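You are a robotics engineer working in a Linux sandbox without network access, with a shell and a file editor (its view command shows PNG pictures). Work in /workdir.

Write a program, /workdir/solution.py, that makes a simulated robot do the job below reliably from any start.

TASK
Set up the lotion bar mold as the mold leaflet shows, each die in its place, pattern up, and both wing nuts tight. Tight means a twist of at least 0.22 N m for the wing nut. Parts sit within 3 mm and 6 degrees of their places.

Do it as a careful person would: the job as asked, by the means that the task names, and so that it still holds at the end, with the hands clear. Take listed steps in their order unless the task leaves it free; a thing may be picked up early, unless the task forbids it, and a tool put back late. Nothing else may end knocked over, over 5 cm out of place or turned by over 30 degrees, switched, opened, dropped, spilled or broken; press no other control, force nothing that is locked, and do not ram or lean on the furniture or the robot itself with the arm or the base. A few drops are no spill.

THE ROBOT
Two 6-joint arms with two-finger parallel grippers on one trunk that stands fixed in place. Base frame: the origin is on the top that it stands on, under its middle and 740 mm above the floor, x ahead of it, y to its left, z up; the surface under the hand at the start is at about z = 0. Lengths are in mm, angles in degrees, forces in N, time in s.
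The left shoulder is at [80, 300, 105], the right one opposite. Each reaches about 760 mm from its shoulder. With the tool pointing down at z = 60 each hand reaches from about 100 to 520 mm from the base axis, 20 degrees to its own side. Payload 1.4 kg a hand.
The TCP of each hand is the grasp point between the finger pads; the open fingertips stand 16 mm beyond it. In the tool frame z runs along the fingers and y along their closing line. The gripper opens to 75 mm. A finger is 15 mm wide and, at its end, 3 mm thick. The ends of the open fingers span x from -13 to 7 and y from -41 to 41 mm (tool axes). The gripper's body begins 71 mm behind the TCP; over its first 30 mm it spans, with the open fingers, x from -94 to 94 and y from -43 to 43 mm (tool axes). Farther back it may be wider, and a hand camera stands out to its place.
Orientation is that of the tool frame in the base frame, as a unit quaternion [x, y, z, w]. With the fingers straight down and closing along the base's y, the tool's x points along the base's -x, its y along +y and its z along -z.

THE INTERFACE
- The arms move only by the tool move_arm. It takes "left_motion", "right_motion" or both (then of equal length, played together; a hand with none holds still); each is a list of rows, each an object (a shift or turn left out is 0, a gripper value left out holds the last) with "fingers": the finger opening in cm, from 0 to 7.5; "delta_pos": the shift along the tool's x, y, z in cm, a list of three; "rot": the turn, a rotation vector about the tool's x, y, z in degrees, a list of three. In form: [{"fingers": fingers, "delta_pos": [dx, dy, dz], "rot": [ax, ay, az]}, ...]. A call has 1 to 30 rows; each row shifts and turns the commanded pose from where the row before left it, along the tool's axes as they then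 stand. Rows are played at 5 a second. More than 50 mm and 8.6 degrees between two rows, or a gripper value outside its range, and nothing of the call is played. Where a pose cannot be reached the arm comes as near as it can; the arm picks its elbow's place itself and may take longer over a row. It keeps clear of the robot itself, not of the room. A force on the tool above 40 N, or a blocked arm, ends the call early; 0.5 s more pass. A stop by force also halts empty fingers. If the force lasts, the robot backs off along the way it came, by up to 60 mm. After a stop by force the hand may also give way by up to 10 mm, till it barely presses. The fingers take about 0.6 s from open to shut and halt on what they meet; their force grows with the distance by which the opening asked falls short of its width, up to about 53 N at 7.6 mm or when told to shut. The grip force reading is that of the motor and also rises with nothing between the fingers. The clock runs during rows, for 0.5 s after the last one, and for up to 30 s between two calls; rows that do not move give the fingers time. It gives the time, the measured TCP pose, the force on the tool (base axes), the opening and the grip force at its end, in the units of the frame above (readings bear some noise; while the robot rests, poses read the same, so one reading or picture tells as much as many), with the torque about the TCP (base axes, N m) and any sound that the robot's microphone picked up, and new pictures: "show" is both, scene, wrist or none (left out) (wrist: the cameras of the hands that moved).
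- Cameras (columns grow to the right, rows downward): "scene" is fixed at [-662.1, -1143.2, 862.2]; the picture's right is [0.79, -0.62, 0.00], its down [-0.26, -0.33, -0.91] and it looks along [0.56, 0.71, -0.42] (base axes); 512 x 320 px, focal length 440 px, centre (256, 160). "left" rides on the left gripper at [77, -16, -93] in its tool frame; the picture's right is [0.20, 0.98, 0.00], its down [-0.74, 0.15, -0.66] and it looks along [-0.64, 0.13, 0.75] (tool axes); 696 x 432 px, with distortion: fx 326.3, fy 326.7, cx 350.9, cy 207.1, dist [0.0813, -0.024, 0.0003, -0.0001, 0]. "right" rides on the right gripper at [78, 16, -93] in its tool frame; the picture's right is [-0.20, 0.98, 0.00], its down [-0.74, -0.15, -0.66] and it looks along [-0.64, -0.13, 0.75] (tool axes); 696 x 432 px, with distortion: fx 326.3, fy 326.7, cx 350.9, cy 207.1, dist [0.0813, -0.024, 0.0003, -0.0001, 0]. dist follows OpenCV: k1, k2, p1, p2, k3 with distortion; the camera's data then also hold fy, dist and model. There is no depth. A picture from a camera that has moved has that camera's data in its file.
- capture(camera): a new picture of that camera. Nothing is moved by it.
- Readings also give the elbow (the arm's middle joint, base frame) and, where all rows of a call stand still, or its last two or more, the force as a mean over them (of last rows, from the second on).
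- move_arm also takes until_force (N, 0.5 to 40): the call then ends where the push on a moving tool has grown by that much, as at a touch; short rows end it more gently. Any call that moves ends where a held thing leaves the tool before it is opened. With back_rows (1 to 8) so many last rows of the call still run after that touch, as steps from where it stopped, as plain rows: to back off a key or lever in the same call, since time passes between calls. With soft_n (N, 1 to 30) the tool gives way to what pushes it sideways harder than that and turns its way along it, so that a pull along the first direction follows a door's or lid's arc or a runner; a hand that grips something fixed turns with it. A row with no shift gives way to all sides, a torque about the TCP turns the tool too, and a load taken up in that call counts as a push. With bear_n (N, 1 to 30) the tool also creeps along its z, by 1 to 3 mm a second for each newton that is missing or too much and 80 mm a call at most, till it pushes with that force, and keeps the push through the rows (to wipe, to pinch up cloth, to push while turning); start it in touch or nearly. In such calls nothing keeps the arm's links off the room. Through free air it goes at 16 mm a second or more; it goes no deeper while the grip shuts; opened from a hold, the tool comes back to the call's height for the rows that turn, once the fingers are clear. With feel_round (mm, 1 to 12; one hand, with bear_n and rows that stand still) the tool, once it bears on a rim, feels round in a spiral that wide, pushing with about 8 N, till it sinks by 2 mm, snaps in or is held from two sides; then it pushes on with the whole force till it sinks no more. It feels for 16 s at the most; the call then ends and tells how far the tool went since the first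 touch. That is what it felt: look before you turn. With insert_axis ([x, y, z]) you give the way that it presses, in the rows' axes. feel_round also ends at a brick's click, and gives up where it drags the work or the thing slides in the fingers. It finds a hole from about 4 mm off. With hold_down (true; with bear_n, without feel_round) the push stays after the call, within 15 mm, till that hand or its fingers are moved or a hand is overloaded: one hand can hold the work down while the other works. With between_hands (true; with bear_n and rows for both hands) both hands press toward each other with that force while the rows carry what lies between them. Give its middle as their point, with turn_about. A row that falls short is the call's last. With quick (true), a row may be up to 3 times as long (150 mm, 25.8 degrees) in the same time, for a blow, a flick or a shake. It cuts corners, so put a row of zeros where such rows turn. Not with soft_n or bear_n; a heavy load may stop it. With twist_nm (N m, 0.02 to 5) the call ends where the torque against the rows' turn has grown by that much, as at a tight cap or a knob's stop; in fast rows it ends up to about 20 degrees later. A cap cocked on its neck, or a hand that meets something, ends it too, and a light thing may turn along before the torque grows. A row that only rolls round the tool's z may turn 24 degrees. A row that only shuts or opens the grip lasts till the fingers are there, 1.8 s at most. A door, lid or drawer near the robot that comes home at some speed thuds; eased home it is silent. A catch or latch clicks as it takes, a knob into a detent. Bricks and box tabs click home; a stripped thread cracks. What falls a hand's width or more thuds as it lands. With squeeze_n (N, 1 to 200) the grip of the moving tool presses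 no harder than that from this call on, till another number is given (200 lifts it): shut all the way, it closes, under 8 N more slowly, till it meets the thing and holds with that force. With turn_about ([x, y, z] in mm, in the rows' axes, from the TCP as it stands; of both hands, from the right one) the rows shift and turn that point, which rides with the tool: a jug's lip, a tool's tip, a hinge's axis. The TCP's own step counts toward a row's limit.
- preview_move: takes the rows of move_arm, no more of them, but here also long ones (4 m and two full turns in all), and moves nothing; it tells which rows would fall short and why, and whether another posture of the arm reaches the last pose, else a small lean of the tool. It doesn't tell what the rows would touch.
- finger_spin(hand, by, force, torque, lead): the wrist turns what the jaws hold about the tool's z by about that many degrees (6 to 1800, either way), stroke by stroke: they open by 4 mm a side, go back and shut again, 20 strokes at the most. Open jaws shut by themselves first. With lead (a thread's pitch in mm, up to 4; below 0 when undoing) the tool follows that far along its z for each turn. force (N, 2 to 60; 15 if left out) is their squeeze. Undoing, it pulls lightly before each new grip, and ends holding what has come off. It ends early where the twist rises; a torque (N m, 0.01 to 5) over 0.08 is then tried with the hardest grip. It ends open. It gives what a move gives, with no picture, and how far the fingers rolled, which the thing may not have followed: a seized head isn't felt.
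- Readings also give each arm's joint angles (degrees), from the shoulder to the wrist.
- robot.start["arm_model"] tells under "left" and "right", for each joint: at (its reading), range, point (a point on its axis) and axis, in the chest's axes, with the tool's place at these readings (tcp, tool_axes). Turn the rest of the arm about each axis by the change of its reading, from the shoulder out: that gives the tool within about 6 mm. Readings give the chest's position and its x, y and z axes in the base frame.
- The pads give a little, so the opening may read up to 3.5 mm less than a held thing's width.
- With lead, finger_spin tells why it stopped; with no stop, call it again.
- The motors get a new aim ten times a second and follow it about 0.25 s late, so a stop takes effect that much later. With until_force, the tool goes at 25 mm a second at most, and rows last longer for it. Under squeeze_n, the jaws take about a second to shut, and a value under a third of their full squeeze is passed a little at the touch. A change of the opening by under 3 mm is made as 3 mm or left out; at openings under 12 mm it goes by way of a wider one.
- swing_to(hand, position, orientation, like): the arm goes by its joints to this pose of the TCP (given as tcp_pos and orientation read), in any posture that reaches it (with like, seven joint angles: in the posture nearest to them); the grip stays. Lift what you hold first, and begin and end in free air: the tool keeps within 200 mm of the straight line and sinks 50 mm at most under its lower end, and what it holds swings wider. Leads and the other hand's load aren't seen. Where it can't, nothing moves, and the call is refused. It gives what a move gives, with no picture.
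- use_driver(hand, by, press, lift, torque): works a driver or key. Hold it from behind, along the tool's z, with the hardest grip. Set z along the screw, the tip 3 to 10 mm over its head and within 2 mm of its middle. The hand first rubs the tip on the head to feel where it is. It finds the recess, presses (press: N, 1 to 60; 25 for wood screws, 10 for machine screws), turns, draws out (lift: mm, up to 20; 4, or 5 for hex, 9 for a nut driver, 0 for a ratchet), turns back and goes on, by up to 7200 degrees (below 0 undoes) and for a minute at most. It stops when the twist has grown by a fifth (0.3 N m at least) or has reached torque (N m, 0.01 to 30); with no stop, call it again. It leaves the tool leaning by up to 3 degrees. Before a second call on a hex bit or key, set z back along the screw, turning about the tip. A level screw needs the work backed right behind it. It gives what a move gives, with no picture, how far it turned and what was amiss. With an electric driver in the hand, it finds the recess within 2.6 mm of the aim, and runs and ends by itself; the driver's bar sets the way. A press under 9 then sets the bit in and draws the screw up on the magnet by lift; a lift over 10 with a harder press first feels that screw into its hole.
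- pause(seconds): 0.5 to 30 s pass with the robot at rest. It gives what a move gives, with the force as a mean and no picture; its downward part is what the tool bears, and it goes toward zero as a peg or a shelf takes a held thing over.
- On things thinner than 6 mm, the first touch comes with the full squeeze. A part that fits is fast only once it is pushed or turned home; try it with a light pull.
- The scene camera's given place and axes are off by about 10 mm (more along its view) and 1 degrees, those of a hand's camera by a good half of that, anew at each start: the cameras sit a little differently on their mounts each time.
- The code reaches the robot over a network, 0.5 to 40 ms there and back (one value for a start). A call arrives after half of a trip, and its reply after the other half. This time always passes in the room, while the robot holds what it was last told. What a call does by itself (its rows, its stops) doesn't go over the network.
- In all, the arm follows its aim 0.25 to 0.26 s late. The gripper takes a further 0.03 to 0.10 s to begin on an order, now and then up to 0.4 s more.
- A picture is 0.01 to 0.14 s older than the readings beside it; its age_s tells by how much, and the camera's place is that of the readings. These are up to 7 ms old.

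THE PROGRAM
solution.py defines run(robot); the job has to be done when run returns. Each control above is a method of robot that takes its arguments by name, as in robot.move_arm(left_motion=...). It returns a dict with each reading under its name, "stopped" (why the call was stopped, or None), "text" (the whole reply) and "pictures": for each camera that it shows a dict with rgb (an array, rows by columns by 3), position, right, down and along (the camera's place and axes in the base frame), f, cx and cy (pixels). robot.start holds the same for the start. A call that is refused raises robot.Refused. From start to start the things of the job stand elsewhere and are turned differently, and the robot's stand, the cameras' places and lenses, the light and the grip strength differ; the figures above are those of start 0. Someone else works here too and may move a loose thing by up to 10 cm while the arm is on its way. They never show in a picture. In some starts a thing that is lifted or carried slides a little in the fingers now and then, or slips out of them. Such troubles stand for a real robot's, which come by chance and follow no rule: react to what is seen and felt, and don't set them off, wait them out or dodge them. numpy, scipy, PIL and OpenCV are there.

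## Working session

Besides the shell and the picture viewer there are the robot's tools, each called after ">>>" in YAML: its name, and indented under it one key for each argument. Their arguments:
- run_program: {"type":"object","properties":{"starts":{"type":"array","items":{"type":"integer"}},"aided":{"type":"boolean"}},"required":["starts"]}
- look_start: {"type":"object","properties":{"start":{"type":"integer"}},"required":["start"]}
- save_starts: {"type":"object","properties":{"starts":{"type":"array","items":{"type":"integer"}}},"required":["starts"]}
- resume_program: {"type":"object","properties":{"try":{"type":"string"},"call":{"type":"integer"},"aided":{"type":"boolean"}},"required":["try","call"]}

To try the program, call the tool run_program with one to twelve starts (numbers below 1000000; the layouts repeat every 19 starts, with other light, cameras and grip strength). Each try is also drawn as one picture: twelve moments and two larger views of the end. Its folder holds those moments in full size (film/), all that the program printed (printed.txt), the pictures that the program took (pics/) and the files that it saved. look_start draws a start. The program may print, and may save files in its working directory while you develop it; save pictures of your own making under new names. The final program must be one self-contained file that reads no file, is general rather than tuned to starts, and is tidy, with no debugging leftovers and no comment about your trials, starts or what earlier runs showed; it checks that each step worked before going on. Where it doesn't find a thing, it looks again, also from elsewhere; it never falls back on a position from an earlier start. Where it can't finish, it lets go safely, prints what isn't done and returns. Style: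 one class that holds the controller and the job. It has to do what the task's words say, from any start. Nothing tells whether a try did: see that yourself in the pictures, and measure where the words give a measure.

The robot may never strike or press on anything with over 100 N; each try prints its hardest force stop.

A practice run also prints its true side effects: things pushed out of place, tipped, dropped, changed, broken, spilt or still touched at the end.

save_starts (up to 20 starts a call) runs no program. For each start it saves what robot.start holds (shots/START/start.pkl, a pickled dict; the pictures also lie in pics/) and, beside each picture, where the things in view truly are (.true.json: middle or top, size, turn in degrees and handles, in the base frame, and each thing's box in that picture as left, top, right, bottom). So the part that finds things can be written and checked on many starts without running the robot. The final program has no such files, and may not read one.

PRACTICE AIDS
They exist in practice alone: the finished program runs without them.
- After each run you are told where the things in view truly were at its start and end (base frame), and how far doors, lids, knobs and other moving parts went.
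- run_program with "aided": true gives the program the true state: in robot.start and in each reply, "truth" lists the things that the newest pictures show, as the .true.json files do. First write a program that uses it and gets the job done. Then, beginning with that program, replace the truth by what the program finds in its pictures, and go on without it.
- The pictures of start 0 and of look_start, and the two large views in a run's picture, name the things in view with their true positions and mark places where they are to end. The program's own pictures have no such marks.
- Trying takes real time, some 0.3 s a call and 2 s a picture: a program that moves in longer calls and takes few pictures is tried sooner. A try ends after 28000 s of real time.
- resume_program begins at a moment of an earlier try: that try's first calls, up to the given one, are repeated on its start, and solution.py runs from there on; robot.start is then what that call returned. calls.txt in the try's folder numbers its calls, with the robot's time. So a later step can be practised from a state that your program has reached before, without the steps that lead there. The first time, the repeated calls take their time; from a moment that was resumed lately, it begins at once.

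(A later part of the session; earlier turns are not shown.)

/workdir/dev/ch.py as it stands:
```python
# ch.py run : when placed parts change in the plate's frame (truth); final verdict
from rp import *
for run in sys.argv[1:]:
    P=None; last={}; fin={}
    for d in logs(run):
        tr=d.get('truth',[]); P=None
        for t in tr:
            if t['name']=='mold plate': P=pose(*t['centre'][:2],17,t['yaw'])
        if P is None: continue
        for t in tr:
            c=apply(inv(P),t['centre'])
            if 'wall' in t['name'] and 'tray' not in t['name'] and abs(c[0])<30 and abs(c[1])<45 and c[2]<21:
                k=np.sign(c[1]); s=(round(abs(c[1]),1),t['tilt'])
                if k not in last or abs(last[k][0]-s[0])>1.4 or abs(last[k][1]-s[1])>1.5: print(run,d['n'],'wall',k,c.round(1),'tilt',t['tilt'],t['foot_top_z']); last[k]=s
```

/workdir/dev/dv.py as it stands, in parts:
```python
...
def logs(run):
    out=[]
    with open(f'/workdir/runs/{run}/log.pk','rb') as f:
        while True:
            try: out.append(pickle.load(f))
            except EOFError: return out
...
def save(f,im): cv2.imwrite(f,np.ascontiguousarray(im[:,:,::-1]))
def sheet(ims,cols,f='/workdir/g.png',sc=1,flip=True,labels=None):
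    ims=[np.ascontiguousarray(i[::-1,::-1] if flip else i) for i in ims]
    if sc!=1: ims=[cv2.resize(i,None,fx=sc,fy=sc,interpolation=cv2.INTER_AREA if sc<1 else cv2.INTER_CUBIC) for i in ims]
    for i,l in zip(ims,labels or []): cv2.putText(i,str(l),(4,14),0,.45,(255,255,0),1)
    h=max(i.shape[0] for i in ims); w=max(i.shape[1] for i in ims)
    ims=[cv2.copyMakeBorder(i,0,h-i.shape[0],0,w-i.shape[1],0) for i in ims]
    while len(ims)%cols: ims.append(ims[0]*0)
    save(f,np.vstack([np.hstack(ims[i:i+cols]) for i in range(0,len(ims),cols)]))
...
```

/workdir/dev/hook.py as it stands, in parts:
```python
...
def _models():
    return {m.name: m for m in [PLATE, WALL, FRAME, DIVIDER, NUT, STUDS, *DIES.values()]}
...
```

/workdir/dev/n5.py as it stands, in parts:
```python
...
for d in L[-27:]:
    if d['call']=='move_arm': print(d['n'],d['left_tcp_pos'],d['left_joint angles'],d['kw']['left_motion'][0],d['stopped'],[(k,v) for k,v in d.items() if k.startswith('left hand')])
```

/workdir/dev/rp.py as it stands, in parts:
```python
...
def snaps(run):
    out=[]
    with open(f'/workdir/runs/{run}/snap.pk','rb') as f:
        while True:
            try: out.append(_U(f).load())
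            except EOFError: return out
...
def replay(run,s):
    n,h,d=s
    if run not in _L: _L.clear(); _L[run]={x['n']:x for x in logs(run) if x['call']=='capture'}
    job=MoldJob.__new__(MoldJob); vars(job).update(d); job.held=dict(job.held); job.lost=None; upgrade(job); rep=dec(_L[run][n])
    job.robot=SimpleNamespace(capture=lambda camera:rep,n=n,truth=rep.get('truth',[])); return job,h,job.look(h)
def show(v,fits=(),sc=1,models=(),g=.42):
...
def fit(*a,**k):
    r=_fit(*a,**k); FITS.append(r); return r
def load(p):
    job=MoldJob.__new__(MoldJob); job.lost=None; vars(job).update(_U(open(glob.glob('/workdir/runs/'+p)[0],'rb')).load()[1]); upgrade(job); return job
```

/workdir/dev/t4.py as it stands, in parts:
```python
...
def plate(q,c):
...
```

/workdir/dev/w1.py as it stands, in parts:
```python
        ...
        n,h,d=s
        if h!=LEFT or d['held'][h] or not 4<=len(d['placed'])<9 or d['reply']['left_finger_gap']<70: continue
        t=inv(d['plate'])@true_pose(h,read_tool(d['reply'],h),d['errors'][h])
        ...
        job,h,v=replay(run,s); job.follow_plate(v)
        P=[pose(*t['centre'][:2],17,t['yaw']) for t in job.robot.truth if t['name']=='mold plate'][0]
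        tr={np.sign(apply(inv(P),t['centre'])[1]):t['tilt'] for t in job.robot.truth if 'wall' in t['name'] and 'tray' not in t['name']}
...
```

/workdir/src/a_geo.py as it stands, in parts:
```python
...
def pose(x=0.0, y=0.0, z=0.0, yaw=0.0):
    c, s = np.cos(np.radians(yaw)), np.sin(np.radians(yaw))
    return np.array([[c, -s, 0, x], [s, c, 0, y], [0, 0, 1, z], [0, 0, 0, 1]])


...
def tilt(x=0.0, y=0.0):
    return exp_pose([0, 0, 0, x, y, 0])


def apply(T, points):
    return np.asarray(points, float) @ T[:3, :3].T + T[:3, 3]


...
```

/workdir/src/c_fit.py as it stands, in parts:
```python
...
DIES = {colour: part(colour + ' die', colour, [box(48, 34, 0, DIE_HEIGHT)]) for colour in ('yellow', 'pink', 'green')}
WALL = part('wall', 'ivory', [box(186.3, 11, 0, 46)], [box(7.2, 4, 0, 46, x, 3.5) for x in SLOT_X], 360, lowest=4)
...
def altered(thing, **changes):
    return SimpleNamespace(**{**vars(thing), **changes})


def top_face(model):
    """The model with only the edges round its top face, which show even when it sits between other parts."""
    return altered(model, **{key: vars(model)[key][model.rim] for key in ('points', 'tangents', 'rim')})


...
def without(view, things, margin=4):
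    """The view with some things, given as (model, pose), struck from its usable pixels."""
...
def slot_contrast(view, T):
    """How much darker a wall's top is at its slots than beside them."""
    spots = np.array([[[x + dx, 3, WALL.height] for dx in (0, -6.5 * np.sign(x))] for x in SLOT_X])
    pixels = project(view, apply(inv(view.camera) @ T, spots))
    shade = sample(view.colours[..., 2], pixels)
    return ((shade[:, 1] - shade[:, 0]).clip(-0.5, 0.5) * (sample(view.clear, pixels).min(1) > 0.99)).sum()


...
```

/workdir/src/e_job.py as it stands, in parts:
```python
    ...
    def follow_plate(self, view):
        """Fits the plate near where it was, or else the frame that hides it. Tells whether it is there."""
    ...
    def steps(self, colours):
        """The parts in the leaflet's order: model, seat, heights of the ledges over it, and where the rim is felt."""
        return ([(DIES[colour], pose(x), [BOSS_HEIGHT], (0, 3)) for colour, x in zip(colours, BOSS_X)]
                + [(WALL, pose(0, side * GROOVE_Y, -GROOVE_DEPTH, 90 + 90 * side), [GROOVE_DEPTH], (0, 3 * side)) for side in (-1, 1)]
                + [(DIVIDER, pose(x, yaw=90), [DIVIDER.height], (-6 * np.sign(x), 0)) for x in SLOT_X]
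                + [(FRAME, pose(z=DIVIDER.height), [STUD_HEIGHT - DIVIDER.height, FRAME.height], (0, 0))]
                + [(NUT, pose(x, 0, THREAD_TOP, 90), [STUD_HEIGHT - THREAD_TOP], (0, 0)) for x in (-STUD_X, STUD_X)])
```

```bash
cd /workdir && cat src/d_ctl.py; sed -n 262,277p src/e_job.py
```

```text
# ---------------------------------------------------------------- the job

OPEN = 75.0
LOOSE = [30, 30, 20, 4, 4, 8]  # how far a part may be from its guess before the arm is calibrated
LYING = [20, 20, 3, 0.7, 0.7, 8]  # and after, when it rests on something level
# Where the hands look about from: azimuth, radius, height and pitch.
LOOKOUTS = {LEFT: [(-30, 240, 170, 7), (-65, 190, 170, 7), (-30, 150, 170, 9), (35, 150, 170, 9), (35, 250, 170, 7)],
            RIGHT: [(5, 240, 170, 7), (10, 150, 170, 9), (50, 160, 170, 9), (40, 270, 170, 7)]}
PARKING = {LEFT: (10, 230, 150, 4), RIGHT: (0, 230, 150, 4)}
TABLE, GRAIN = ((0, -300), (600, 560)), 4
POLE = 215.0  # from a stud to the point about which the plate turns when that stud is dragged
# For each kind of part: the TCP's height on it, the tool's turn, its shift toward the camera,
# the width between the fingers and how far they open to take it.
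Grip = namedtuple('Grip', 'height turn shift width opening')
GRIPS = {'die': Grip(19, 0, 0, 34, 56), 'wall': Grip(46, 0, 48, 11, 36), 'divider': Grip(43, 0, 4.5, 6, 28),
         'frame': Grip(17, 90, 0, 62.5, OPEN), 'nut': Grip(18, 0, 0, 17, 40)}
PADS = pose(z=9)  # where the fingers touch a part, in the tool frame
# How a part that has fallen can be handled: the lines across which it can be gripped, as (axis, height, width),
# and the ways it can lie, as (what points up, turns still needed, degrees by which it may be let go too early).
X, Y, Z = np.eye(3)
HANDLES = {'die': [(X, 7, 48), (Y, 7, 34), (Z, 7, 14)], 'divider': [(X, 20, 42.8), (Z, 20, 40), (Y, 20, 6)],
           'nut': [(X, 17, 41), (Y, 7, 17)]}
RESTS = {'die': [(Z, 0, 33), (Y, 1, 12), (-Y, 1, 12), (X, 1, 9), (-X, 1, 9), (-Z, 2, 0)],
         'divider': [(Z, 0, 4), (-Z, 0, 4), (Y, 1, 40), (-Y, 1, 40), (X, 1, 0), (-X, 1, 0)],
         'nut': [(Z, 0, 30), (Y, 1, 0), (-Y, 1, 0), (0.79 * Y - 0.61 * Z, 2, 0), (-0.79 * Y - 0.61 * Z, 2, 0), (-Z, 3, 0)]}
OFF_CENTRE = {'die': 0.4, 'divider': 0.7, 'nut': 0}  # to turn it, it is gripped so far toward its coming top
PITCHES = 0, 14, -14, 28, -28, 35, 42
TAPS = [(0, 0)] * 2 + [(r * np.cos(2.4 * k), r * np.sin(2.4 * k)) for k, r in enumerate(np.linspace(0.6, 2, 16))]
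TAP_DEPTH = 5.0
FRAME_TOP, THREAD_TOP, THREAD_PITCH = 48.0, 55.5, 1.25  # above its thread a stud is plain
HUB_GRIP, CLEAR_OF_WINGS, WING_PLAY = pose(z=19.5) @ DOWN, 52.0, 20
# Twists as the wrist reads them, friction included. Beyond the full one the plate would turn on the table.
FIRM_TWIST, FULL_TWIST = 0.5, 0.8
WORKSPACE = (30, -420), (490, 680)
HANDOVER = (190, 10, 0)  # about here both hands reach the table with ease
POST_RADIUS = 50.0  # the robot's own post stands at the origin


class MoldJob:
    """Drives the arms and builds the mold. RuntimeError stands for a step that cannot be done."""

    def __init__(self, robot):
        self.robot = robot
        self.reply = robot.start
        hands = LEFT, RIGHT
        self.aim = {hand: read_tool(self.reply, hand) for hand in hands}  # as the motors count it
        self.nominal = {hand: inv(self.aim[hand]) @ read_camera(self.reply['pictures'][hand]) for hand in hands}
        self.errors = {hand: np.zeros(len(ERROR_SPREAD)) for hand in hands}
        self.sightings = {hand: [] for hand in hands}
        self.surveys = {hand: [] for hand in hands}
        self.held = {hand: None for hand in hands}  # (model, its pose in the tool frame)
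        self.mount, self.cast = {}, {}
        self.lookouts = {hand: list(LOOKOUTS[hand]) for hand in hands}
        self.plate = self.room = None
        self.lost = None  # near here a part may lie astray
        self.placed = []  # (model, its pose in the plate's frame)

    # ------------------------------------------------------------ moving

    def tool(self, hand):
        return true_pose(hand, read_tool(self.reply, hand), self.errors[hand])

    def aimed(self, hand):
        return true_pose(hand, self.aim[hand], self.errors[hand])

    def gap(self, hand):
        return self.reply[hand + '_finger_gap']

    def joints_for(self, hand, T):
        return inverse_kinematics(hand, motor_pose(hand, T, self.errors[hand]))

    def reaches(self, hand, T, margin=2):
        return joint_margin(self.joints_for(hand, T)) > margin

    def leaned(self, hand, T):
        """The pose, with the fingers tipped outward as far as it takes to reach it."""
        pivot = pose(*T[:3, 3], bearing(hand, T)[0])
        for pitch in range(0, 45, 2):
            tipped = pivot @ tilt(y=-pitch) @ inv(pivot) @ T
            if joint_margin(self.joints_for(hand, tipped) * [1, 1, 1, 1, 1, 0]) > 2:
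                return tipped
        raise RuntimeError(f'the {hand} hand cannot reach {T[:3, 3].round()}')

    def play(self, hand, motor_poses, fingers=None, **options):
        """Runs through the poses, one a row. Tells whether all of them were played."""
        for first in range(0, len(motor_poses), 30):
            path = [self.aim[hand]] + motor_poses[first:first + 30]
            steps = [log_pose(inv(a) @ b).round(5) for a, b in zip(path, path[1:])]
            grip = {} if fingers is None else {'fingers': float(np.clip(fingers, 0, OPEN)) / 10}
            rows = [{'delta_pos': (step[:3] / 10).tolist(), 'rot': step[3:].tolist(), **grip} for step in steps]
            self.reply = self.robot.move_arm(**{hand + '_motion': rows}, **options)
            halted = self.reply['stopped'] or any(key.startswith(hand + ' hand') for key in self.reply)
            self.aim[hand] = read_tool(self.reply, hand) if halted else path[-1]
            if halted: say('HALT', self.robot.n, hand, self.reply['stopped'], [(k, v) for k, v in self.reply.items() if k.startswith(hand + ' hand')])
            model = self.held[hand] and self.held[hand][0]
            if model and (self.gap(hand) < 2 or 'left the tool' in str(self.reply['stopped'])):
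                self.held[hand], self.lost = None, self.tool(hand)
                raise RuntimeError(f'the {model.name} has slipped out of the {hand} hand')
            if halted:
                return False
        return True

    def straight(self, hand, *targets, step=20.0, **options):
        """Goes in straight lines through the targets, by `step` mm a row."""
        path = [self.aim[hand]]
        for target in targets:
            start, end = path[-1], motor_pose(hand, target, self.errors[hand])
            change = log_pose(inv(start) @ end)
            count = int(max(norm(change[:3]) / step, norm(change[3:]) / min(step, 7))) + 1
            path += [start @ exp_pose(change * k / count) for k in range(1, count + 1)]
        return self.play(hand, path[1:], **options)

    def swing(self, hand, target, **options):
        """Goes to the target by the joints, which keeps the wrist's roll within its range."""
        start, end = inverse_kinematics(hand, self.aim[hand]), self.joints_for(hand, target)
        change = abs(end - start)
        count = int(max((change[0] + change[5] + change[4] + abs((end - start)[1:4].sum())) / 7.5,
                        (change[0] + change[1] + change[2]) / 5)) + 1
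        return self.play(hand, [forward_kinematics(hand, start + (end - start) * k / count)
                                for k in range(1, count + 1)], **options)

    def travel(self, hand, target, fingers=None):
        """Goes up, across and down to the target, above the studs and whatever else stands about."""
        hanging = 17.0
        if self.held[hand]:
            model, grip = self.held[hand]
            hanging = max(hanging, apply(grip, model.corners)[:, 2].max())
        height = hanging + PLATE_TOP + STUD_HEIGHT + 15

        def above(T):
            return self.leaned(hand, pose(z=max(0, height - T[2, 3])) @ T)

        for _ in range(3):
            here = self.aimed(hand)
            if here[2, 3] < height - 3 and not self.straight(hand, above(here), step=25):
                azimuth, radius = bearing(hand, here)
                if radius < 260:  # the camera may be under the shoulder
                    self.straight(hand, pose(*apply(pose(yaw=azimuth), [15, 0, 10])) @ self.aimed(hand))
            elif not self.swing(hand, above(target), fingers=fingers):
                height = max(height, self.aimed(hand)[2, 3]) + 30
            elif target[2, 3] >= height or self.straight(hand, target, step=25):
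                return
            else:
                break
        raise RuntimeError(f'the {hand} hand is blocked on its way')

    def settle(self, hand, target, within=0.4):
        """Aims off by what the joints lag, till the readings agree with a nearby target."""
        for _ in range(4):
            miss = log_pose(inv(self.tool(hand)) @ target)
            if norm(miss[:3]) < within and norm(miss[3:]) < within:
                break
            self.straight(hand, self.aimed(hand) @ exp_pose(miss), step=10)

    def relax(self, hand):
        """Aims at where the tool is, so that it presses on nothing."""
        self.straight(hand, self.tool(hand), step=10)

    def lag(self, hand):
        """How far the tool is above its aim: it sags in free air, and is held up by what it presses on."""
        return self.tool(hand)[2, 3] - self.aimed(hand)[2, 3]

    def ease_off(self, hand, free):
        """Stops pressing down; `free` is the lag in free air."""
        self.straight(hand, pose(z=max(self.lag(hand) - free - 0.5, 0)) @ self.aimed(hand))

    def lower(self, hand, target, beyond):
        """Comes down till the tool is borne by something or is so far beyond the target. Gives its height over that."""
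        hover = pose(z=14) @ target
        if self.straight(hand, hover, step=10) and self.tool(hand)[2, 3] < hover[2, 3] + 4:
            self.settle(hand, hover, 0.7)
            free, start = self.lag(hand), self.aimed(hand)
            for depth in np.linspace(8, 14 + beyond, 5):
                self.straight(hand, pose(z=-depth) @ start, step=3)
                if self.lag(hand) > free + 2.5:
                    break
            state(self, hand, target, f'lowered {self.lag(hand) - free:.1f}')
            self.ease_off(hand, free)
        return self.tool(hand)[2, 3] - target[2, 3]

    def park(self, hand):
        target = self.leaned(hand, polar_pose(hand, *PARKING[hand]))
        if apart(self.aimed(hand), target) > 5:
            self.travel(hand, target)

    def set_fingers(self, hand, opening, **options):
        self.play(hand, [self.aim[hand]] * 2, opening, **options)

    # ------------------------------------------------------------ looking

    def look(self, hand):
        picture = self.robot.capture(camera=hand)['pictures'][hand]
        view = develop(picture)
        view.read = read_camera(picture) @ inv(self.nominal[hand])
        mask_gripper(view, self.mount[hand], self.gap(hand))
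        if hand in self.cast:
            self.ready(hand, view)
        return view

    def ready(self, hand, view):
        """Gives a view its camera's pose and its colours, by the calibration as it stands."""
        view.camera = self.camera(hand, view.read, self.errors[hand])
        if not hasattr(view, 'colours'):
            view.colours = (log_colours(view) - self.cast[hand]).astype(np.float32)
        return view

    def camera(self, hand, read, errors):
        return true_pose(hand, read, errors) @ exp_pose(errors[13:]) @ self.mount[hand]

    def find_mount(self, hand):
        for lookout in LOOKOUTS[hand]:
            self.travel(hand, self.leaned(hand, polar_pose(hand, *lookout)), OPEN)
            view = develop(self.robot.capture(camera=hand)['pictures'][hand])
            self.mount[hand], quality = fit_mount(view, self.nominal[hand], self.gap(hand))
            if quality > 0.7:
                return
        raise RuntimeError(f'the {hand} camera does not show the fingers')

    def survey(self, hand, turn=0):
        """Looks over this hand's side of the table, from lookouts that are turned by `turn`."""
        views = []
        for azimuth, *rest in LOOKOUTS[hand]:
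            self.travel(hand, self.leaned(hand, polar_pose(hand, azimuth + turn, *rest)), OPEN)
            views.append(self.look(hand))
        self.cast.setdefault(hand, table_colour(views))
        self.surveys[hand] = [self.ready(hand, view) for view in views]

    def candidates(self, view, model, z, region=WORKSPACE, spread=LYING):
        """Good fits of a model that rests at about height z in the view."""
        fits = [settle_fit(view, model, guess, spread)
                for score, guess in detect(view, model, z, *region, most=7) if score > 0.25]
        return [found for found in fits if found.quality > 0.68 and found.seen > 0.45]

    def calibrate(self, hand):
        """Finds the arm's errors from all sightings of things that lay still at a known height."""
        sightings, count = self.sightings[hand], len(ERROR_SPREAD)
        keys = list(dict.fromkeys(sighting.key for sighting in sightings))
        first = [next(sighting.pose for sighting in sightings if sighting.key == key) for key in keys]
        floor = np.diag([0.4, 0.4, 0.4, 0.12, 0.12, 0.12]) ** 2
        weights = [np.linalg.cholesky(inv(inv(sighting.information + 1e-4 * np.eye(6)) + floor)).T for sighting in sightings]

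        def misses(x):
            places = {key: T @ pose(dx, dy, 0, turn) for key, T, (dx, dy, turn) in zip(keys, first, x[count:].reshape(-1, 3))}
            off = np.array([weight @ log_pose(inv(self.camera(hand, sighting.read, x[:count]) @ sighting.seen) @ places[sighting.key])
                            for weight, sighting in zip(weights, sightings)])
            return np.r_[(off / (1 + (off ** 2).sum(1, keepdims=True) / 25) ** 0.25).ravel(), x[:count] / ERROR_SPREAD]

        start = np.r_[self.errors[hand], np.zeros(3 * len(keys))]
        self.errors[hand] = least_squares(misses, start, max_nfev=20).x[:count]
        for view in self.surveys[hand]:
            self.ready(hand, view)

    def study(self, hand, models, z, stations):
        """Looks at things that lie together from several sides, and calibrates the arm on them."""
        for attempt in range(3):
            if attempt:
                self.survey(hand, 15 * (-1) ** attempt)
            found = [(fitted.quality * fitted.seen, fitted.pose) for view in self.surveys[hand]
                     for model in models for fitted in self.candidates(view, model, z, spread=LOOSE)]
            if not found:
                continue
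            places = np.array([T[:2, 3] for _, T in found])
            azimuth, radius = bearing(hand, pose(*np.median(places, axis=0)))
            batch, good = len(self.sightings[hand]), 0
            for turn, shift, *rest in stations:
                self.travel(hand, self.leaned(hand, polar_pose(hand, azimuth + turn, max(radius + shift, 150), *rest)))
                view = self.look(hand)
                self.surveys[hand].append(view)
                before = len(self.sightings[hand])
                for model in models:
                    for fitted in self.candidates(view, model, z, spread=LOOSE)[:1]:
                        self.note(hand, (batch, model.name), view, model, fitted, z)
                if len(self.sightings[hand]) > before:
                    good += 1
                    self.calibrate(hand)
            if good >= len(stations) - 2 and good >= 2:
                return
        raise RuntimeError(f'the {hand} hand does not find the {models[0].name}')

    def note(self, hand, name, view, model, fitted, z):
        """Keeps a sighting; a thing that has been moved since counts as another thing."""
        key, T, information = (name, len(self.sightings[hand])), fitted.pose, fitted.information
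        for earlier in self.sightings[hand]:
            turn = wrap(yaw_of(T) - yaw_of(earlier.pose))
            if earlier.key[0] == name and apart(T, earlier.pose) < 25 and abs(wrap(turn, model.period)) < 8:
                key = earlier.key
                if abs(turn) > 90:
                    flip = np.diag([-1, -1, 1, -1, -1, 1])
                    T, information = T @ pose(yaw=180), flip @ information @ flip
                break
        self.sightings[hand].append(SimpleNamespace(key=key, read=view.read, seen=inv(view.camera) @ T,
                                                    information=information, pose=level(T, z)))

    def get_bearings(self):
        for hand in RIGHT, LEFT:
            self.find_mount(hand)
            self.survey(hand)
        self.study(RIGHT, list(DIES.values()), TRAY_TOP,
                   [(0, -20, 120, 0, 0), (15, 20, 80, 0, 70), (-15, 20, 80, 0, -70), (0, 10, 70, 0, 0), (0, -60, 120, 20, 0)])
        self.park(RIGHT)
        with suppress(RuntimeError):  # the plate alone will do
            self.study(LEFT, [FRAME], RAIL_TOP, [(0, -60, 130, 6, 0), (0, -20, 90, 0, 30), (0, -10, 90, 0, -30)])
        self.study(LEFT, [PLATE], PLATE_TOP,
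                   [(0, 0, 135, 0, 0), (0, -20, 125, 0, 80), (0, -20, 125, 0, -80), (0, -70, 170, 18, 0), (-15, 20, 120, 0, 30), (15, -40, 120, 0, -30)])
        last = self.sightings[LEFT][-1]
        self.plate = level(self.camera(LEFT, last.read, self.errors[LEFT]) @ last.seen, PLATE_TOP)
        self.match_arms()
        self.map_table()

    def match_arms(self):
        """Shifts the right arm's foot so that the arms agree on where things between them are."""
        self.park(LEFT)
        middle = self.plate[:2, 3]
        for turn, pitch in (0, 14), (-8, 24), (8, 8):
            self.travel(RIGHT, self.leaned(RIGHT, polar_pose(RIGHT, bearing(RIGHT, self.plate)[0] + turn, 350, 170, pitch)))
            view = self.look(RIGHT)
            fits = [settle_fit(view, PLATE, guess, LOOSE) for _, guess in detect(view, PLATE, PLATE_TOP, middle - 60, middle + 60)]
            if fits and fits[0].quality > 0.5 and fits[0].seen > 0.4:
                shift = apply(self.plate @ inv(turned_like(level(fits[0].pose), self.plate)), HANDOVER) - HANDOVER
                say('MATCH', turn, fits[0].quality, fits[0].seen, shift)
                self.errors[RIGHT][8:10] += shift[:2]
                self.surveys[RIGHT] = [self.ready(RIGHT, view) for view in self.surveys[RIGHT]]
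                break
        self.park(RIGHT)

    def read_leaflet(self):
        """The dies' colours in their order along the plate."""
        for pitch, azimuth in product((35, 25, 45), (-5, 12, -22)):
            self.travel(LEFT, polar_pose(LEFT, azimuth, 320, 175, pitch), OPEN)
            colours = read_die_order(self.look(LEFT))
            if colours:
                return colours
        raise RuntimeError('the leaflet cannot be read')

    def map_table(self):
        """Maps how far each spot is from all that is not bare table, leaving out the plate."""
        bare = seen = 0.01
        for view in self.surveys[LEFT] + self.surveys[RIGHT]:
            bare += from_above(view, membership(view, 'table') * view.clear, *TABLE, 0, GRAIN)
            seen += from_above(view, view.clear, *TABLE, 0, GRAIN)
        free = cv2.medianBlur(((bare > 0.35 * seen) & (seen > 0.5)).astype(np.uint8), 5)
        paint(free, (apply(self.plate, PLATE.corners * [1.15, 1.5, 1])[:, :2] - TABLE[0]) / GRAIN)
        self.room = cv2.distanceTransform(np.pad(free, 1), cv2.DIST_L2, 5)[1:-1, 1:-1] * GRAIN

    def room_at(self, points):
        return sample(self.room, (np.reshape(points, (-1, 3))[:, :2] - TABLE[0]) / GRAIN)
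        spots = (T for margin, (_, T) in product((14, 4), options) if self.reaches(hand, T @ grip, margin)
                 and self.has_room(hand, T @ grip) and self.is_clear(T @ grip, OPEN, 12))
        return next(filter(handy, islice(spots, 400)), None)

    def has_room(self, hand, T):
        """Whether the gripper's body at this pose keeps off its own arm's foot, and is low only over bare table."""
        points = gripper_points(OPEN)
        body = apply(T, points[points[:, 2] < -40])
        low = body[body[:, 2] < 35]
        return (bearing(hand, T @ self.mount[hand])[1] > 120
                and (not len(low) or low[:, 2].min() > 2 and self.room_at(low).min() > 0))

    def set_down(self, hand, rest=np.eye(4), handy=lambda T: True, grip=None):
        """Sets a hand's part down on bare table, and tells where."""
        model, grip = self.held[hand][0], inv(self.held[hand][1]) if grip is None else grip
        for _ in range(5):
```

```bash
cd /workdir/dev && python3 ch.py 040_start22 040_start29 040_start19 040_start31 040_start32 040_start26 040_start27 2>&1 | tail -60; for r in 22 29 19 31 32 26 27; do echo == $r; grep -h "LEANING" ../runs/040_start$r/dev.txt | tr '\n' ' '; echo; done
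```

```text
040_start22 308 wall -1.0 [  1.6 -22.7  19. ] tilt 1 [11.0, 60.0]
040_start22 344 wall 1.0 [-0.2 24.1 19. ] tilt 1 [11.0, 60.0]
040_start29 322 wall -1.0 [ -2.  -24.1  20. ] tilt 2 [11.0, 63.0]
040_start29 324 wall -1.0 [  0.7 -22.8  17. ] tilt 0 [11.0, 57.0]
040_start29 360 wall 1.0 [-0.2 24.2 19. ] tilt 1 [11.0, 61.0]
040_start19 341 wall -1.0 [  0.7 -23.5  20. ] tilt 2 [12.0, 62.0]
040_start19 346 wall -1.0 [ -0.3 -23.8  17. ] tilt 0 [11.0, 57.0]
040_start19 377 wall 1.0 [-1.7 23.3 18. ] tilt 1 [11.0, 59.0]
040_start31 304 wall -1.0 [  0.7 -23.8  19. ] tilt 1 [11.0, 61.0]
040_start31 830 wall 1.0 [-0.3 22.8 19. ] tilt 1 [12.0, 60.0]
040_start32 343 wall -1.0 [  0.3 -24.3  18. ] tilt 1 [11.0, 59.0]
040_start32 468 wall 1.0 [ 2.2 23.2 20. ] tilt 2 [11.0, 63.0]
040_start32 470 wall 1.0 [-0.  23.4 17. ] tilt 0 [11.0, 57.0]
040_start26 305 wall -1.0 [  0.8 -23.4  18. ] tilt 1 [11.0, 59.0]
040_start26 380 wall 1.0 [-0.8 23.4 19. ] tilt 1 [11.0, 60.0]
040_start27 316 wall -1.0 [  0.8 -23.3  18. ] tilt 1 [11.0, 59.0]
040_start27 355 wall 1.0 [ 0.  23.9 18. ] tilt 1 [11.0, 59.0]
040_start27 621 wall 1.0 [ 1.1 22.2 17. ] tilt 2 [11.0, 57.0]
040_start27 623 wall 1.0 [ 0.6 23.  17. ] tilt 0 [11.0, 57.0]
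040_start27 625 wall -1.0 [  0.8 -26.9  17. ] tilt 9 [11.0, 58.0]
040_start27 627 wall -1.0 [  0.5 -28.3  17. ] tilt 13 [11.0, 58.0]
040_start27 644 wall -1.0 [  0.8 -23.3  17. ] tilt 0 [11.0, 57.0]
== 22
LEANING 352 LEANING 362 LEANING 374 LEANING 385 LEANING 432 LEANING 442 LEANING 454 LEANING 464 LEANING 544 LEANING 555 LEANING 564 LEANING 574 LEANING 624 LEANING 633 LEANING 643 LEANING 655 LEANING 732 LEANING 744 LEANING 756 LEANING 768 LEANING 818 LEANING 826 LEANING 836 LEANING 845 
== 29
LEANING 368 LEANING 380 LEANING 390 LEANING 402 LEANING 452 LEANING 462 LEANING 473 LEANING 485 LEANING 567 LEANING 577 LEANING 587 LEANING 598 LEANING 647 LEANING 657 LEANING 668 LEANING 679 LEANING 758 LEANING 767 LEANING 779 LEANING 790 LEANING 842 LEANING 854 LEANING 865 LEANING 875 
== 19
LEANING 385 LEANING 395 LEANING 406 LEANING 416 LEANING 465 LEANING 476 LEANING 486 LEANING 496 LEANING 575 LEANING 585 LEANING 597 LEANING 608 
== 31
LEANING 312 LEANING 322 LEANING 334 LEANING 343 LEANING 391 LEANING 401 LEANING 412 LEANING 424 LEANING 503 LEANING 515 LEANING 527 LEANING 539 LEANING 588 LEANING 598 LEANING 609 LEANING 621 LEANING 700 LEANING 710 LEANING 722 LEANING 732 LEANING 783 LEANING 838 
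== 32
LEANING 351 LEANING 361 LEANING 372 LEANING 382 
== 26
LEANING 313 LEANING 321 LEANING 333 
== 27
LEANING 636 
```

```bash
cd /workdir/dev && cat > w2.py <<'E'
from rp import *
import rp
rp.say=lambda *a:None
cases=[('040_start22',352),('040_start29',368),('040_start31',312),('040_start27',636)]
ims=[]
for run,n in cases:
    s=[s for s in snaps(run) if s[0]==n][0]
    job,h,v=replay(run,s)
    job.follow_plate(v)
    seats=[st[1] for st in job.steps(DIES) if st[0] is WALL]
    im=show(v,models=[(top_face(WALL),job.plate@x) for x in seats[:0]])
    ims.append(im[::-1,::-1])
    print(run,(inv(job.plate)@v.camera)[:3,3])
cv2.imwrite('/workdir/g.png',np.vstack([np.hstack(ims[:2]),np.hstack(ims[2:])])[...,::-1])
E
python3 w2.py
```

```text
040_start22 [-134.2     0.64  160.81]
040_start29 [-125.76    8.68  152.88]
040_start31 [127.03  -8.97 163.32]
040_start27 [ 82.78 -86.59 152.33]
```

View /workdir/g.png

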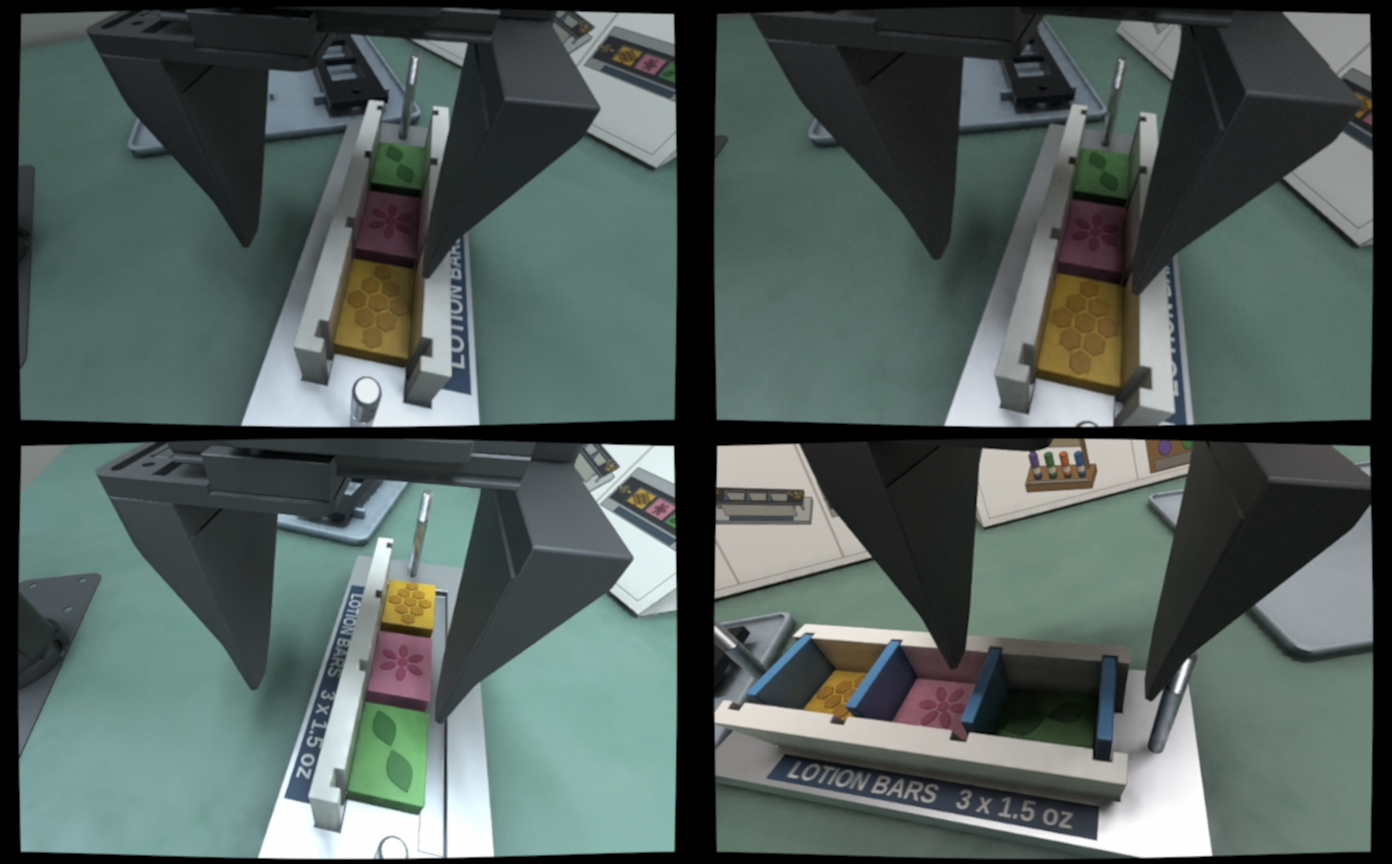

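```bash
cd /workdir/dev && ls ../runs | tr '\n' ' ' | cut -c1-1500; cat > w3.py <<'E'
from rp import *
import rp,pickle
rp.say=lambda *a:None
out=[]
for run in sys.argv[1:]:
    try: S=snaps(run)
    except Exception as e: continue
    L={x['n']:x for x in logs(run) if x['call']=='capture'}
    prev=None;cnt={}
    for s in S:
        n,h,d=s
        was=prev; prev=d['held']['left'] if h=='left' else prev
        if h!='left' or d['held']['left'] or d['plate'] is None or not 3<=len(d['placed'])<=8: continue
        if not was: continue
        if d['reply']['left_finger_gap']<70: continue
        if was[0].name not in('wall','divider'): continue
        if norm(np.subtract(d['reply']['left_tcp_pos'][:2],d['plate'][:2,3]))>100: continue
        tr=L[n].get('truth',[]);P=None
        for t in tr:
            if t['name']=='mold plate': P=pose(*t['centre'][:2],17,t['yaw'])
        if P is None: continue
        ws={}
        for t in tr:
            c=apply(inv(P),t['centre'])
            if 'wall' in t['name'] and 'tray' not in t['name'] and abs(c[0])<30 and abs(c[1])<45 and c[2]<21:
                ws[int(np.sign(c[1]))]=(round(abs(c[1])-23.5,1),t['tilt'])
        out.append((run,n,was[0].name,ws))
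pickle.dump(out,open('walls.pk','wb'))
print(len(out)); print([o for o in out if any(w[1]>2 for w in o[3].values())])
E
timeout 500 python3 w3.py $(ls ../runs | grep "^03[0-9]_\|^040_")
```

```text
002_start1 003_start3 004_start3 005_start13 005_start3 005_start4 005_start8 006_start13 007_start19 007_start21 007_start26 008_start20 008_start22 008_start23 008_start24 008_start25 008_start27 008_start28 008_start29 008_start31 008_start32 008_start35 008_start36 009_start20 009_start21 009_start22 010_start20 011_start20 012_start20 013_start19 013_start21 014_start19 015_start19 016_start19 017_start20 018_start20 019_start20 020_start20 021_start20 022_start20 023_start20 024_start20 025_start20 026_start20 027_start20 028_start20 029_start20 030_start20 031_start19 032_start19 032_start21 032_start22 032_start23 033_start19 033_start21 033_start22 033_start23 033_start24 033_start25 033_start26 033_start27 034_start24 035_start24 036_start24 037_start24 038_start21 038_start25 038_start26 039_start21 039_start25 039_start26 040_start19 040_start21 040_start22 040_start26 040_start27 040_start28 040_start29 040_start30 040_start31 040_start32 
107
[('033_start21', 630, 'divider', {1: (np.float64(3.8), 13), -1: (np.float64(0.2), 0)}), ('033_start21', 692, 'divider', {1: (np.float64(3.8), 12), -1: (np.float64(0.7), 0)}), ('033_start21', 758, 'divider', {1: (np.float64(3.8), 12), -1: (np.float64(1.1), 0)}), ('033_start21', 799, 'divider', {1: (np.float64(3.8), 12), -1: (np.float64(0.7), 0)}), ('033_start26', 370, 'wall', {-1: (np.float64(3.4), 13), 1: (np.float64(-0.1), 0)}), ('033_start26', 430, 'divider', {-1: (np.float64(4.4), 12), 1: (np.float64(-0.1), 0)}), ('033_start26', 503, 'divider', {-1: (np.float64(4.4), 12), 1: (np.float64(-0.1), 0)}), ('033_start26', 564,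 'divider', {-1: (np.float64(4.4), 12), 1: (np.float64(-0.1), 0)}), ('033_start26', 625, 'divider', {-1: (np.float64(4.7), 12), 1: (np.float64(-0.1), 0)}), ('040_start27', 636, 'divider', {-1: (np.float64(4.8), 13), 1: (np.float64(-0.5), 0)})]
```

```bash
cd /workdir/dev && cat > w4.py <<'E'
from rp import *
import rp,pickle
rp.say=lambda *a:None
D=pickle.load(open('walls.pk','rb')); V=[]
cur=None
for run,n,kind,ws in D:
    if run!=cur: S={s[0]:s for s in snaps(run)}; cur=run
    job,h,v=replay(run,S[n])
    seats=[st[1] for st in job.steps(DIES) if st[0] is WALL]
    k=len(job.placed); st=job.steps(['yellow','pink','green'])[k]
    job.follow_plate(without(v,[(st[0],job.plate@st[1])]))
    v.members={}
    V.append((run,n,kind,ws,altered(v,light=v.light.astype(np.float16),colours=v.colours.astype(np.float16),clear=v.clear.astype(np.uint8)),job.plate,[(m.name,T) for m,T in job.placed+[st[:2]]]))
pickle.dump(V,open('/tmp/wallviews.pk','wb'))
E
timeout 550 python3 w4.py; ls -la /tmp/wallviews.pk
cat > w5.py <<'E'
from rp import *
import rp,pickle
rp.say=lambda *a:None
V=pickle.load(open('/tmp/wallviews.pk','rb'));M=rp._models()
rows=[]
for run,n,kind,ws,v,plate,placed in V:
    v=altered(v,light=v.light.astype(np.float32),colours=v.colours.astype(np.float32),clear=v.clear.astype(np.float32),members={})
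    things=[(M[m],plate@T) for m,T in placed]
    for m,wall in things:
        if m is not WALL: continue
        side=int(np.sign((inv(plate)@wall)[1,3]))
        if side not in ws: continue
        r=[]
        for a in (0,6,12):
            g=wall@tilt(x=a)
            f=fit(v,top_face(WALL),g,[1,1,1,2,.3,.5],[6,4,3,2])
            off=apply(inv(wall)@f.pose,[0,0,46])[1]
            r.append((f.quality,off,slot_contrast(v,f.pose)))
        rows.append((run,n,kind,side,ws[side][1],r))
for run,n,kind,side,t,r in rows:
    best=max(r,key=lambda x:x[0])
    if t>2 or abs(best[1])>3 or r[0][0]<.6: print(run,n,kind,side,'TILT',t,' | '.join('q%.2f off%5.1f sl%5.2f'%x for x in r))
print(np.percentile([r[5][0][2] for r in rows if r[4]<3],[0,5,25,50]))
E
timeout 500 python3 w5.py
```

```text
-rw-r--r-- 1 agent agent 418434081 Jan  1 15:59 /tmp/wallviews.pk
032_start19 373 wall 1 TILT 0 q0.59 off  0.1 sl 1.50 | q0.81 off-10.8 sl 0.01 | q0.81 off-10.8 sl-0.06
033_start19 357 wall 1 TILT 0 q0.59 off -0.3 sl 1.50 | q0.08 off -6.7 sl-0.58 | q0.81 off-11.0 sl-0.09
033_start21 432 wall 1 TILT 0 q0.61 off -0.3 sl 1.50 | q0.06 off -4.2 sl-0.79 | q0.81 off-10.7 sl-0.20
033_start21 630 divider 1 TILT 13 q0.15 off -2.0 sl 0.73 | q0.19 off -6.2 sl 2.00 | q0.91 off -8.5 sl 2.00
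033_start21 692 divider 1 TILT 12 q0.12 off -1.9 sl-0.33 | q0.54 off -8.6 sl 2.00 | q0.88 off -8.6 sl 1.80
033_start21 758 divider 1 TILT 12 q0.42 off  1.8 sl-1.06 | q0.13 off -7.2 sl 1.60 | q0.79 off -8.6 sl 2.00
033_start21 799 divider 1 TILT 12 q0.44 off  2.0 sl-1.50 | q0.14 off -7.0 sl 1.50 | q0.85 off -8.5 sl 1.50
033_start23 296 wall -1 TILT 0 q0.86 off -0.1 sl 1.50 | q0.10 off -4.8 sl-0.40 | q0.86 off-10.8 sl-0.19
033_start24 331 wall 1 TILT 0 q0.65 off -0.1 sl 2.00 | q0.65 off -0.1 sl 2.00 | q0.75 off-10.9 sl 0.19
033_start25 424 wall 1 TILT 0 q0.62 off -0.3 sl 1.50 | q0.41 off -8.6 sl-0.16 | q0.77 off-11.5 sl-0.14
033_start26 370 wall -1 TILT 13 q0.14 off -0.0 sl 0.50 | q0.97 off -7.3 sl 0.50 | q0.14 off -8.4 sl 0.08
033_start26 430 divider -1 TILT 12 q0.40 off  1.9 sl 0.20 | q0.07 off -5.5 sl 1.25 | q0.91 off -8.2 sl 1.50
033_start26 503 divider -1 TILT 12 q0.06 off -0.1 sl-2.00 | q0.14 off -7.2 sl 1.74 | q0.84 off -8.5 sl 2.00
033_start26 564 divider -1 TILT 12 q0.11 off  0.1 sl-1.45 | q0.15 off -6.9 sl 1.97 | q0.85 off -8.5 sl 1.95
033_start26 625 divider -1 TILT 12 q0.13 off  1.4 sl-2.00 | q0.70 off -8.6 sl 2.00 | q0.96 off -8.5 sl 2.00
040_start19 385 wall 1 TILT 0 q0.59 off -0.2 sl 1.50 | q0.09 off -6.4 sl-0.50 | q0.81 off-10.6 sl-0.15
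040_start19 465 wall 1 TILT 0 q0.59 off -0.3 sl 1.50 | q0.08 off -6.6 sl-0.41 | q0.80 off-10.7 sl-0.14
040_start19 575 wall 1 TILT 0 q0.61 off -0.2 sl 1.50 | q0.06 off -4.4 sl-0.52 | q0.81 off-10.9 sl-0.15
040_start22 352 wall 1 TILT 0 q0.58 off  0.1 sl 1.50 | q0.76 off-10.8 sl-0.27 | q0.80 off-11.0 sl-0.28
040_start22 432 wall 1 TILT 0 q0.59 off  0.1 sl 1.50 | q0.81 off-10.6 sl-0.16 | q0.82 off-10.6 sl-0.17
040_start22 544 wall 1 TILT 0 q0.61 off  0.1 sl 1.50 | q0.07 off -6.5 sl-0.81 | q0.81 off-10.6 sl-0.12
040_start22 624 wall 1 TILT 0 q0.61 off -0.1 sl 1.50 | q0.07 off -6.6 sl-0.80 | q0.81 off-10.7 sl-0.02
040_start22 732 wall 1 TILT 0 q0.60 off -0.2 sl 1.50 | q0.58 off-10.6 sl-0.25 | q0.78 off-11.1 sl-0.22
040_start22 818 wall 1 TILT 0 q0.58 off -0.0 sl 1.50 | q0.81 off-10.9 sl-0.18 | q0.83 off-11.0 sl-0.21
040_start26 313 wall -1 TILT 0 q0.85 off -0.2 sl 1.50 | q0.26 off -2.8 sl-0.26 | q0.87 off-10.7 sl 0.05
040_start27 636 divider -1 TILT 13 q0.12 off  0.2 sl-2.00 | q0.97 off -8.8 sl 2.00 | q0.96 off -8.7 sl 2.00
040_start29 368 wall 1 TILT 0 q0.64 off  0.2 sl 1.50 | q0.08 off -6.4 sl-0.61 | q0.78 off-10.3 sl-0.28
040_start29 452 wall 1 TILT 0 q0.65 off  0.1 sl 2.00 | q0.05 off -3.9 sl-0.70 | q0.78 off-10.4 sl 0.21
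040_start29 567 wall 1 TILT 0 q0.64 off  0.2 sl 2.00 | q0.44 off  0.2 sl 2.00 | q0.79 off-10.1 sl 0.27
040_start29 647 wall 1 TILT 0 q0.66 off  0.1 sl 2.00 | q0.08 off -3.7 sl-0.57 | q0.77 off-10.5 sl 0.10
040_start29 758 wall 1 TILT 0 q0.64 off  0.3 sl 1.50 | q0.08 off -3.5 sl-0.73 | q0.78 off-10.1 sl-0.21
040_start29 842 wall 1 TILT 0 q0.66 off  0.4 sl 2.00 | q0.10 off -6.1 sl-0.54 | q0.75 off-10.1 sl 0.19
040_start31 312 wall -1 TILT 0 q0.84 off -0.5 sl 1.50 | q0.24 off -2.5 sl 0.32 | q0.93 off-11.0 sl 0.39
040_start31 391 wall -1 TILT 0 q0.88 off -0.5 sl 1.50 | q0.22 off -2.7 sl 0.40 | q0.92 off-11.0 sl 0.98
040_start31 503 wall -1 TILT 0 q0.85 off -0.5 sl 1.50 | q0.23 off -2.6 sl 0.11 | q0.91 off-11.1 sl 0.21
040_start31 588 wall -1 TILT 0 q0.86 off -0.3 sl 1.50 | q0.20 off -2.6 sl 0.22 | q0.93 off-10.7 sl 0.85
040_start31 700 wall -1 TILT 0 q0.85 off -0.3 sl 1.50 | q0.13 off -4.6 sl-0.79 | q0.90 off-10.9 sl 0.22
040_start31 783 wall -1 TILT 0 q0.85 off -0.3 sl 1.50 | q0.22 off -2.6 sl 0.31 | q0.89 off-10.8 sl 0.21
040_start31 838 wall 1 TILT 0 q0.77 off -0.4 sl 1.50 | q0.05 off -4.3 sl-0.07 | q0.82 off-10.9 sl-0.05
040_start32 351 wall -1 TILT 0 q0.82 off -0.1 sl 1.50 | q0.20 off -8.2 sl 0.08 | q0.85 off-11.2 sl 0.40
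[0.5 0.5 1.  1.5]
```

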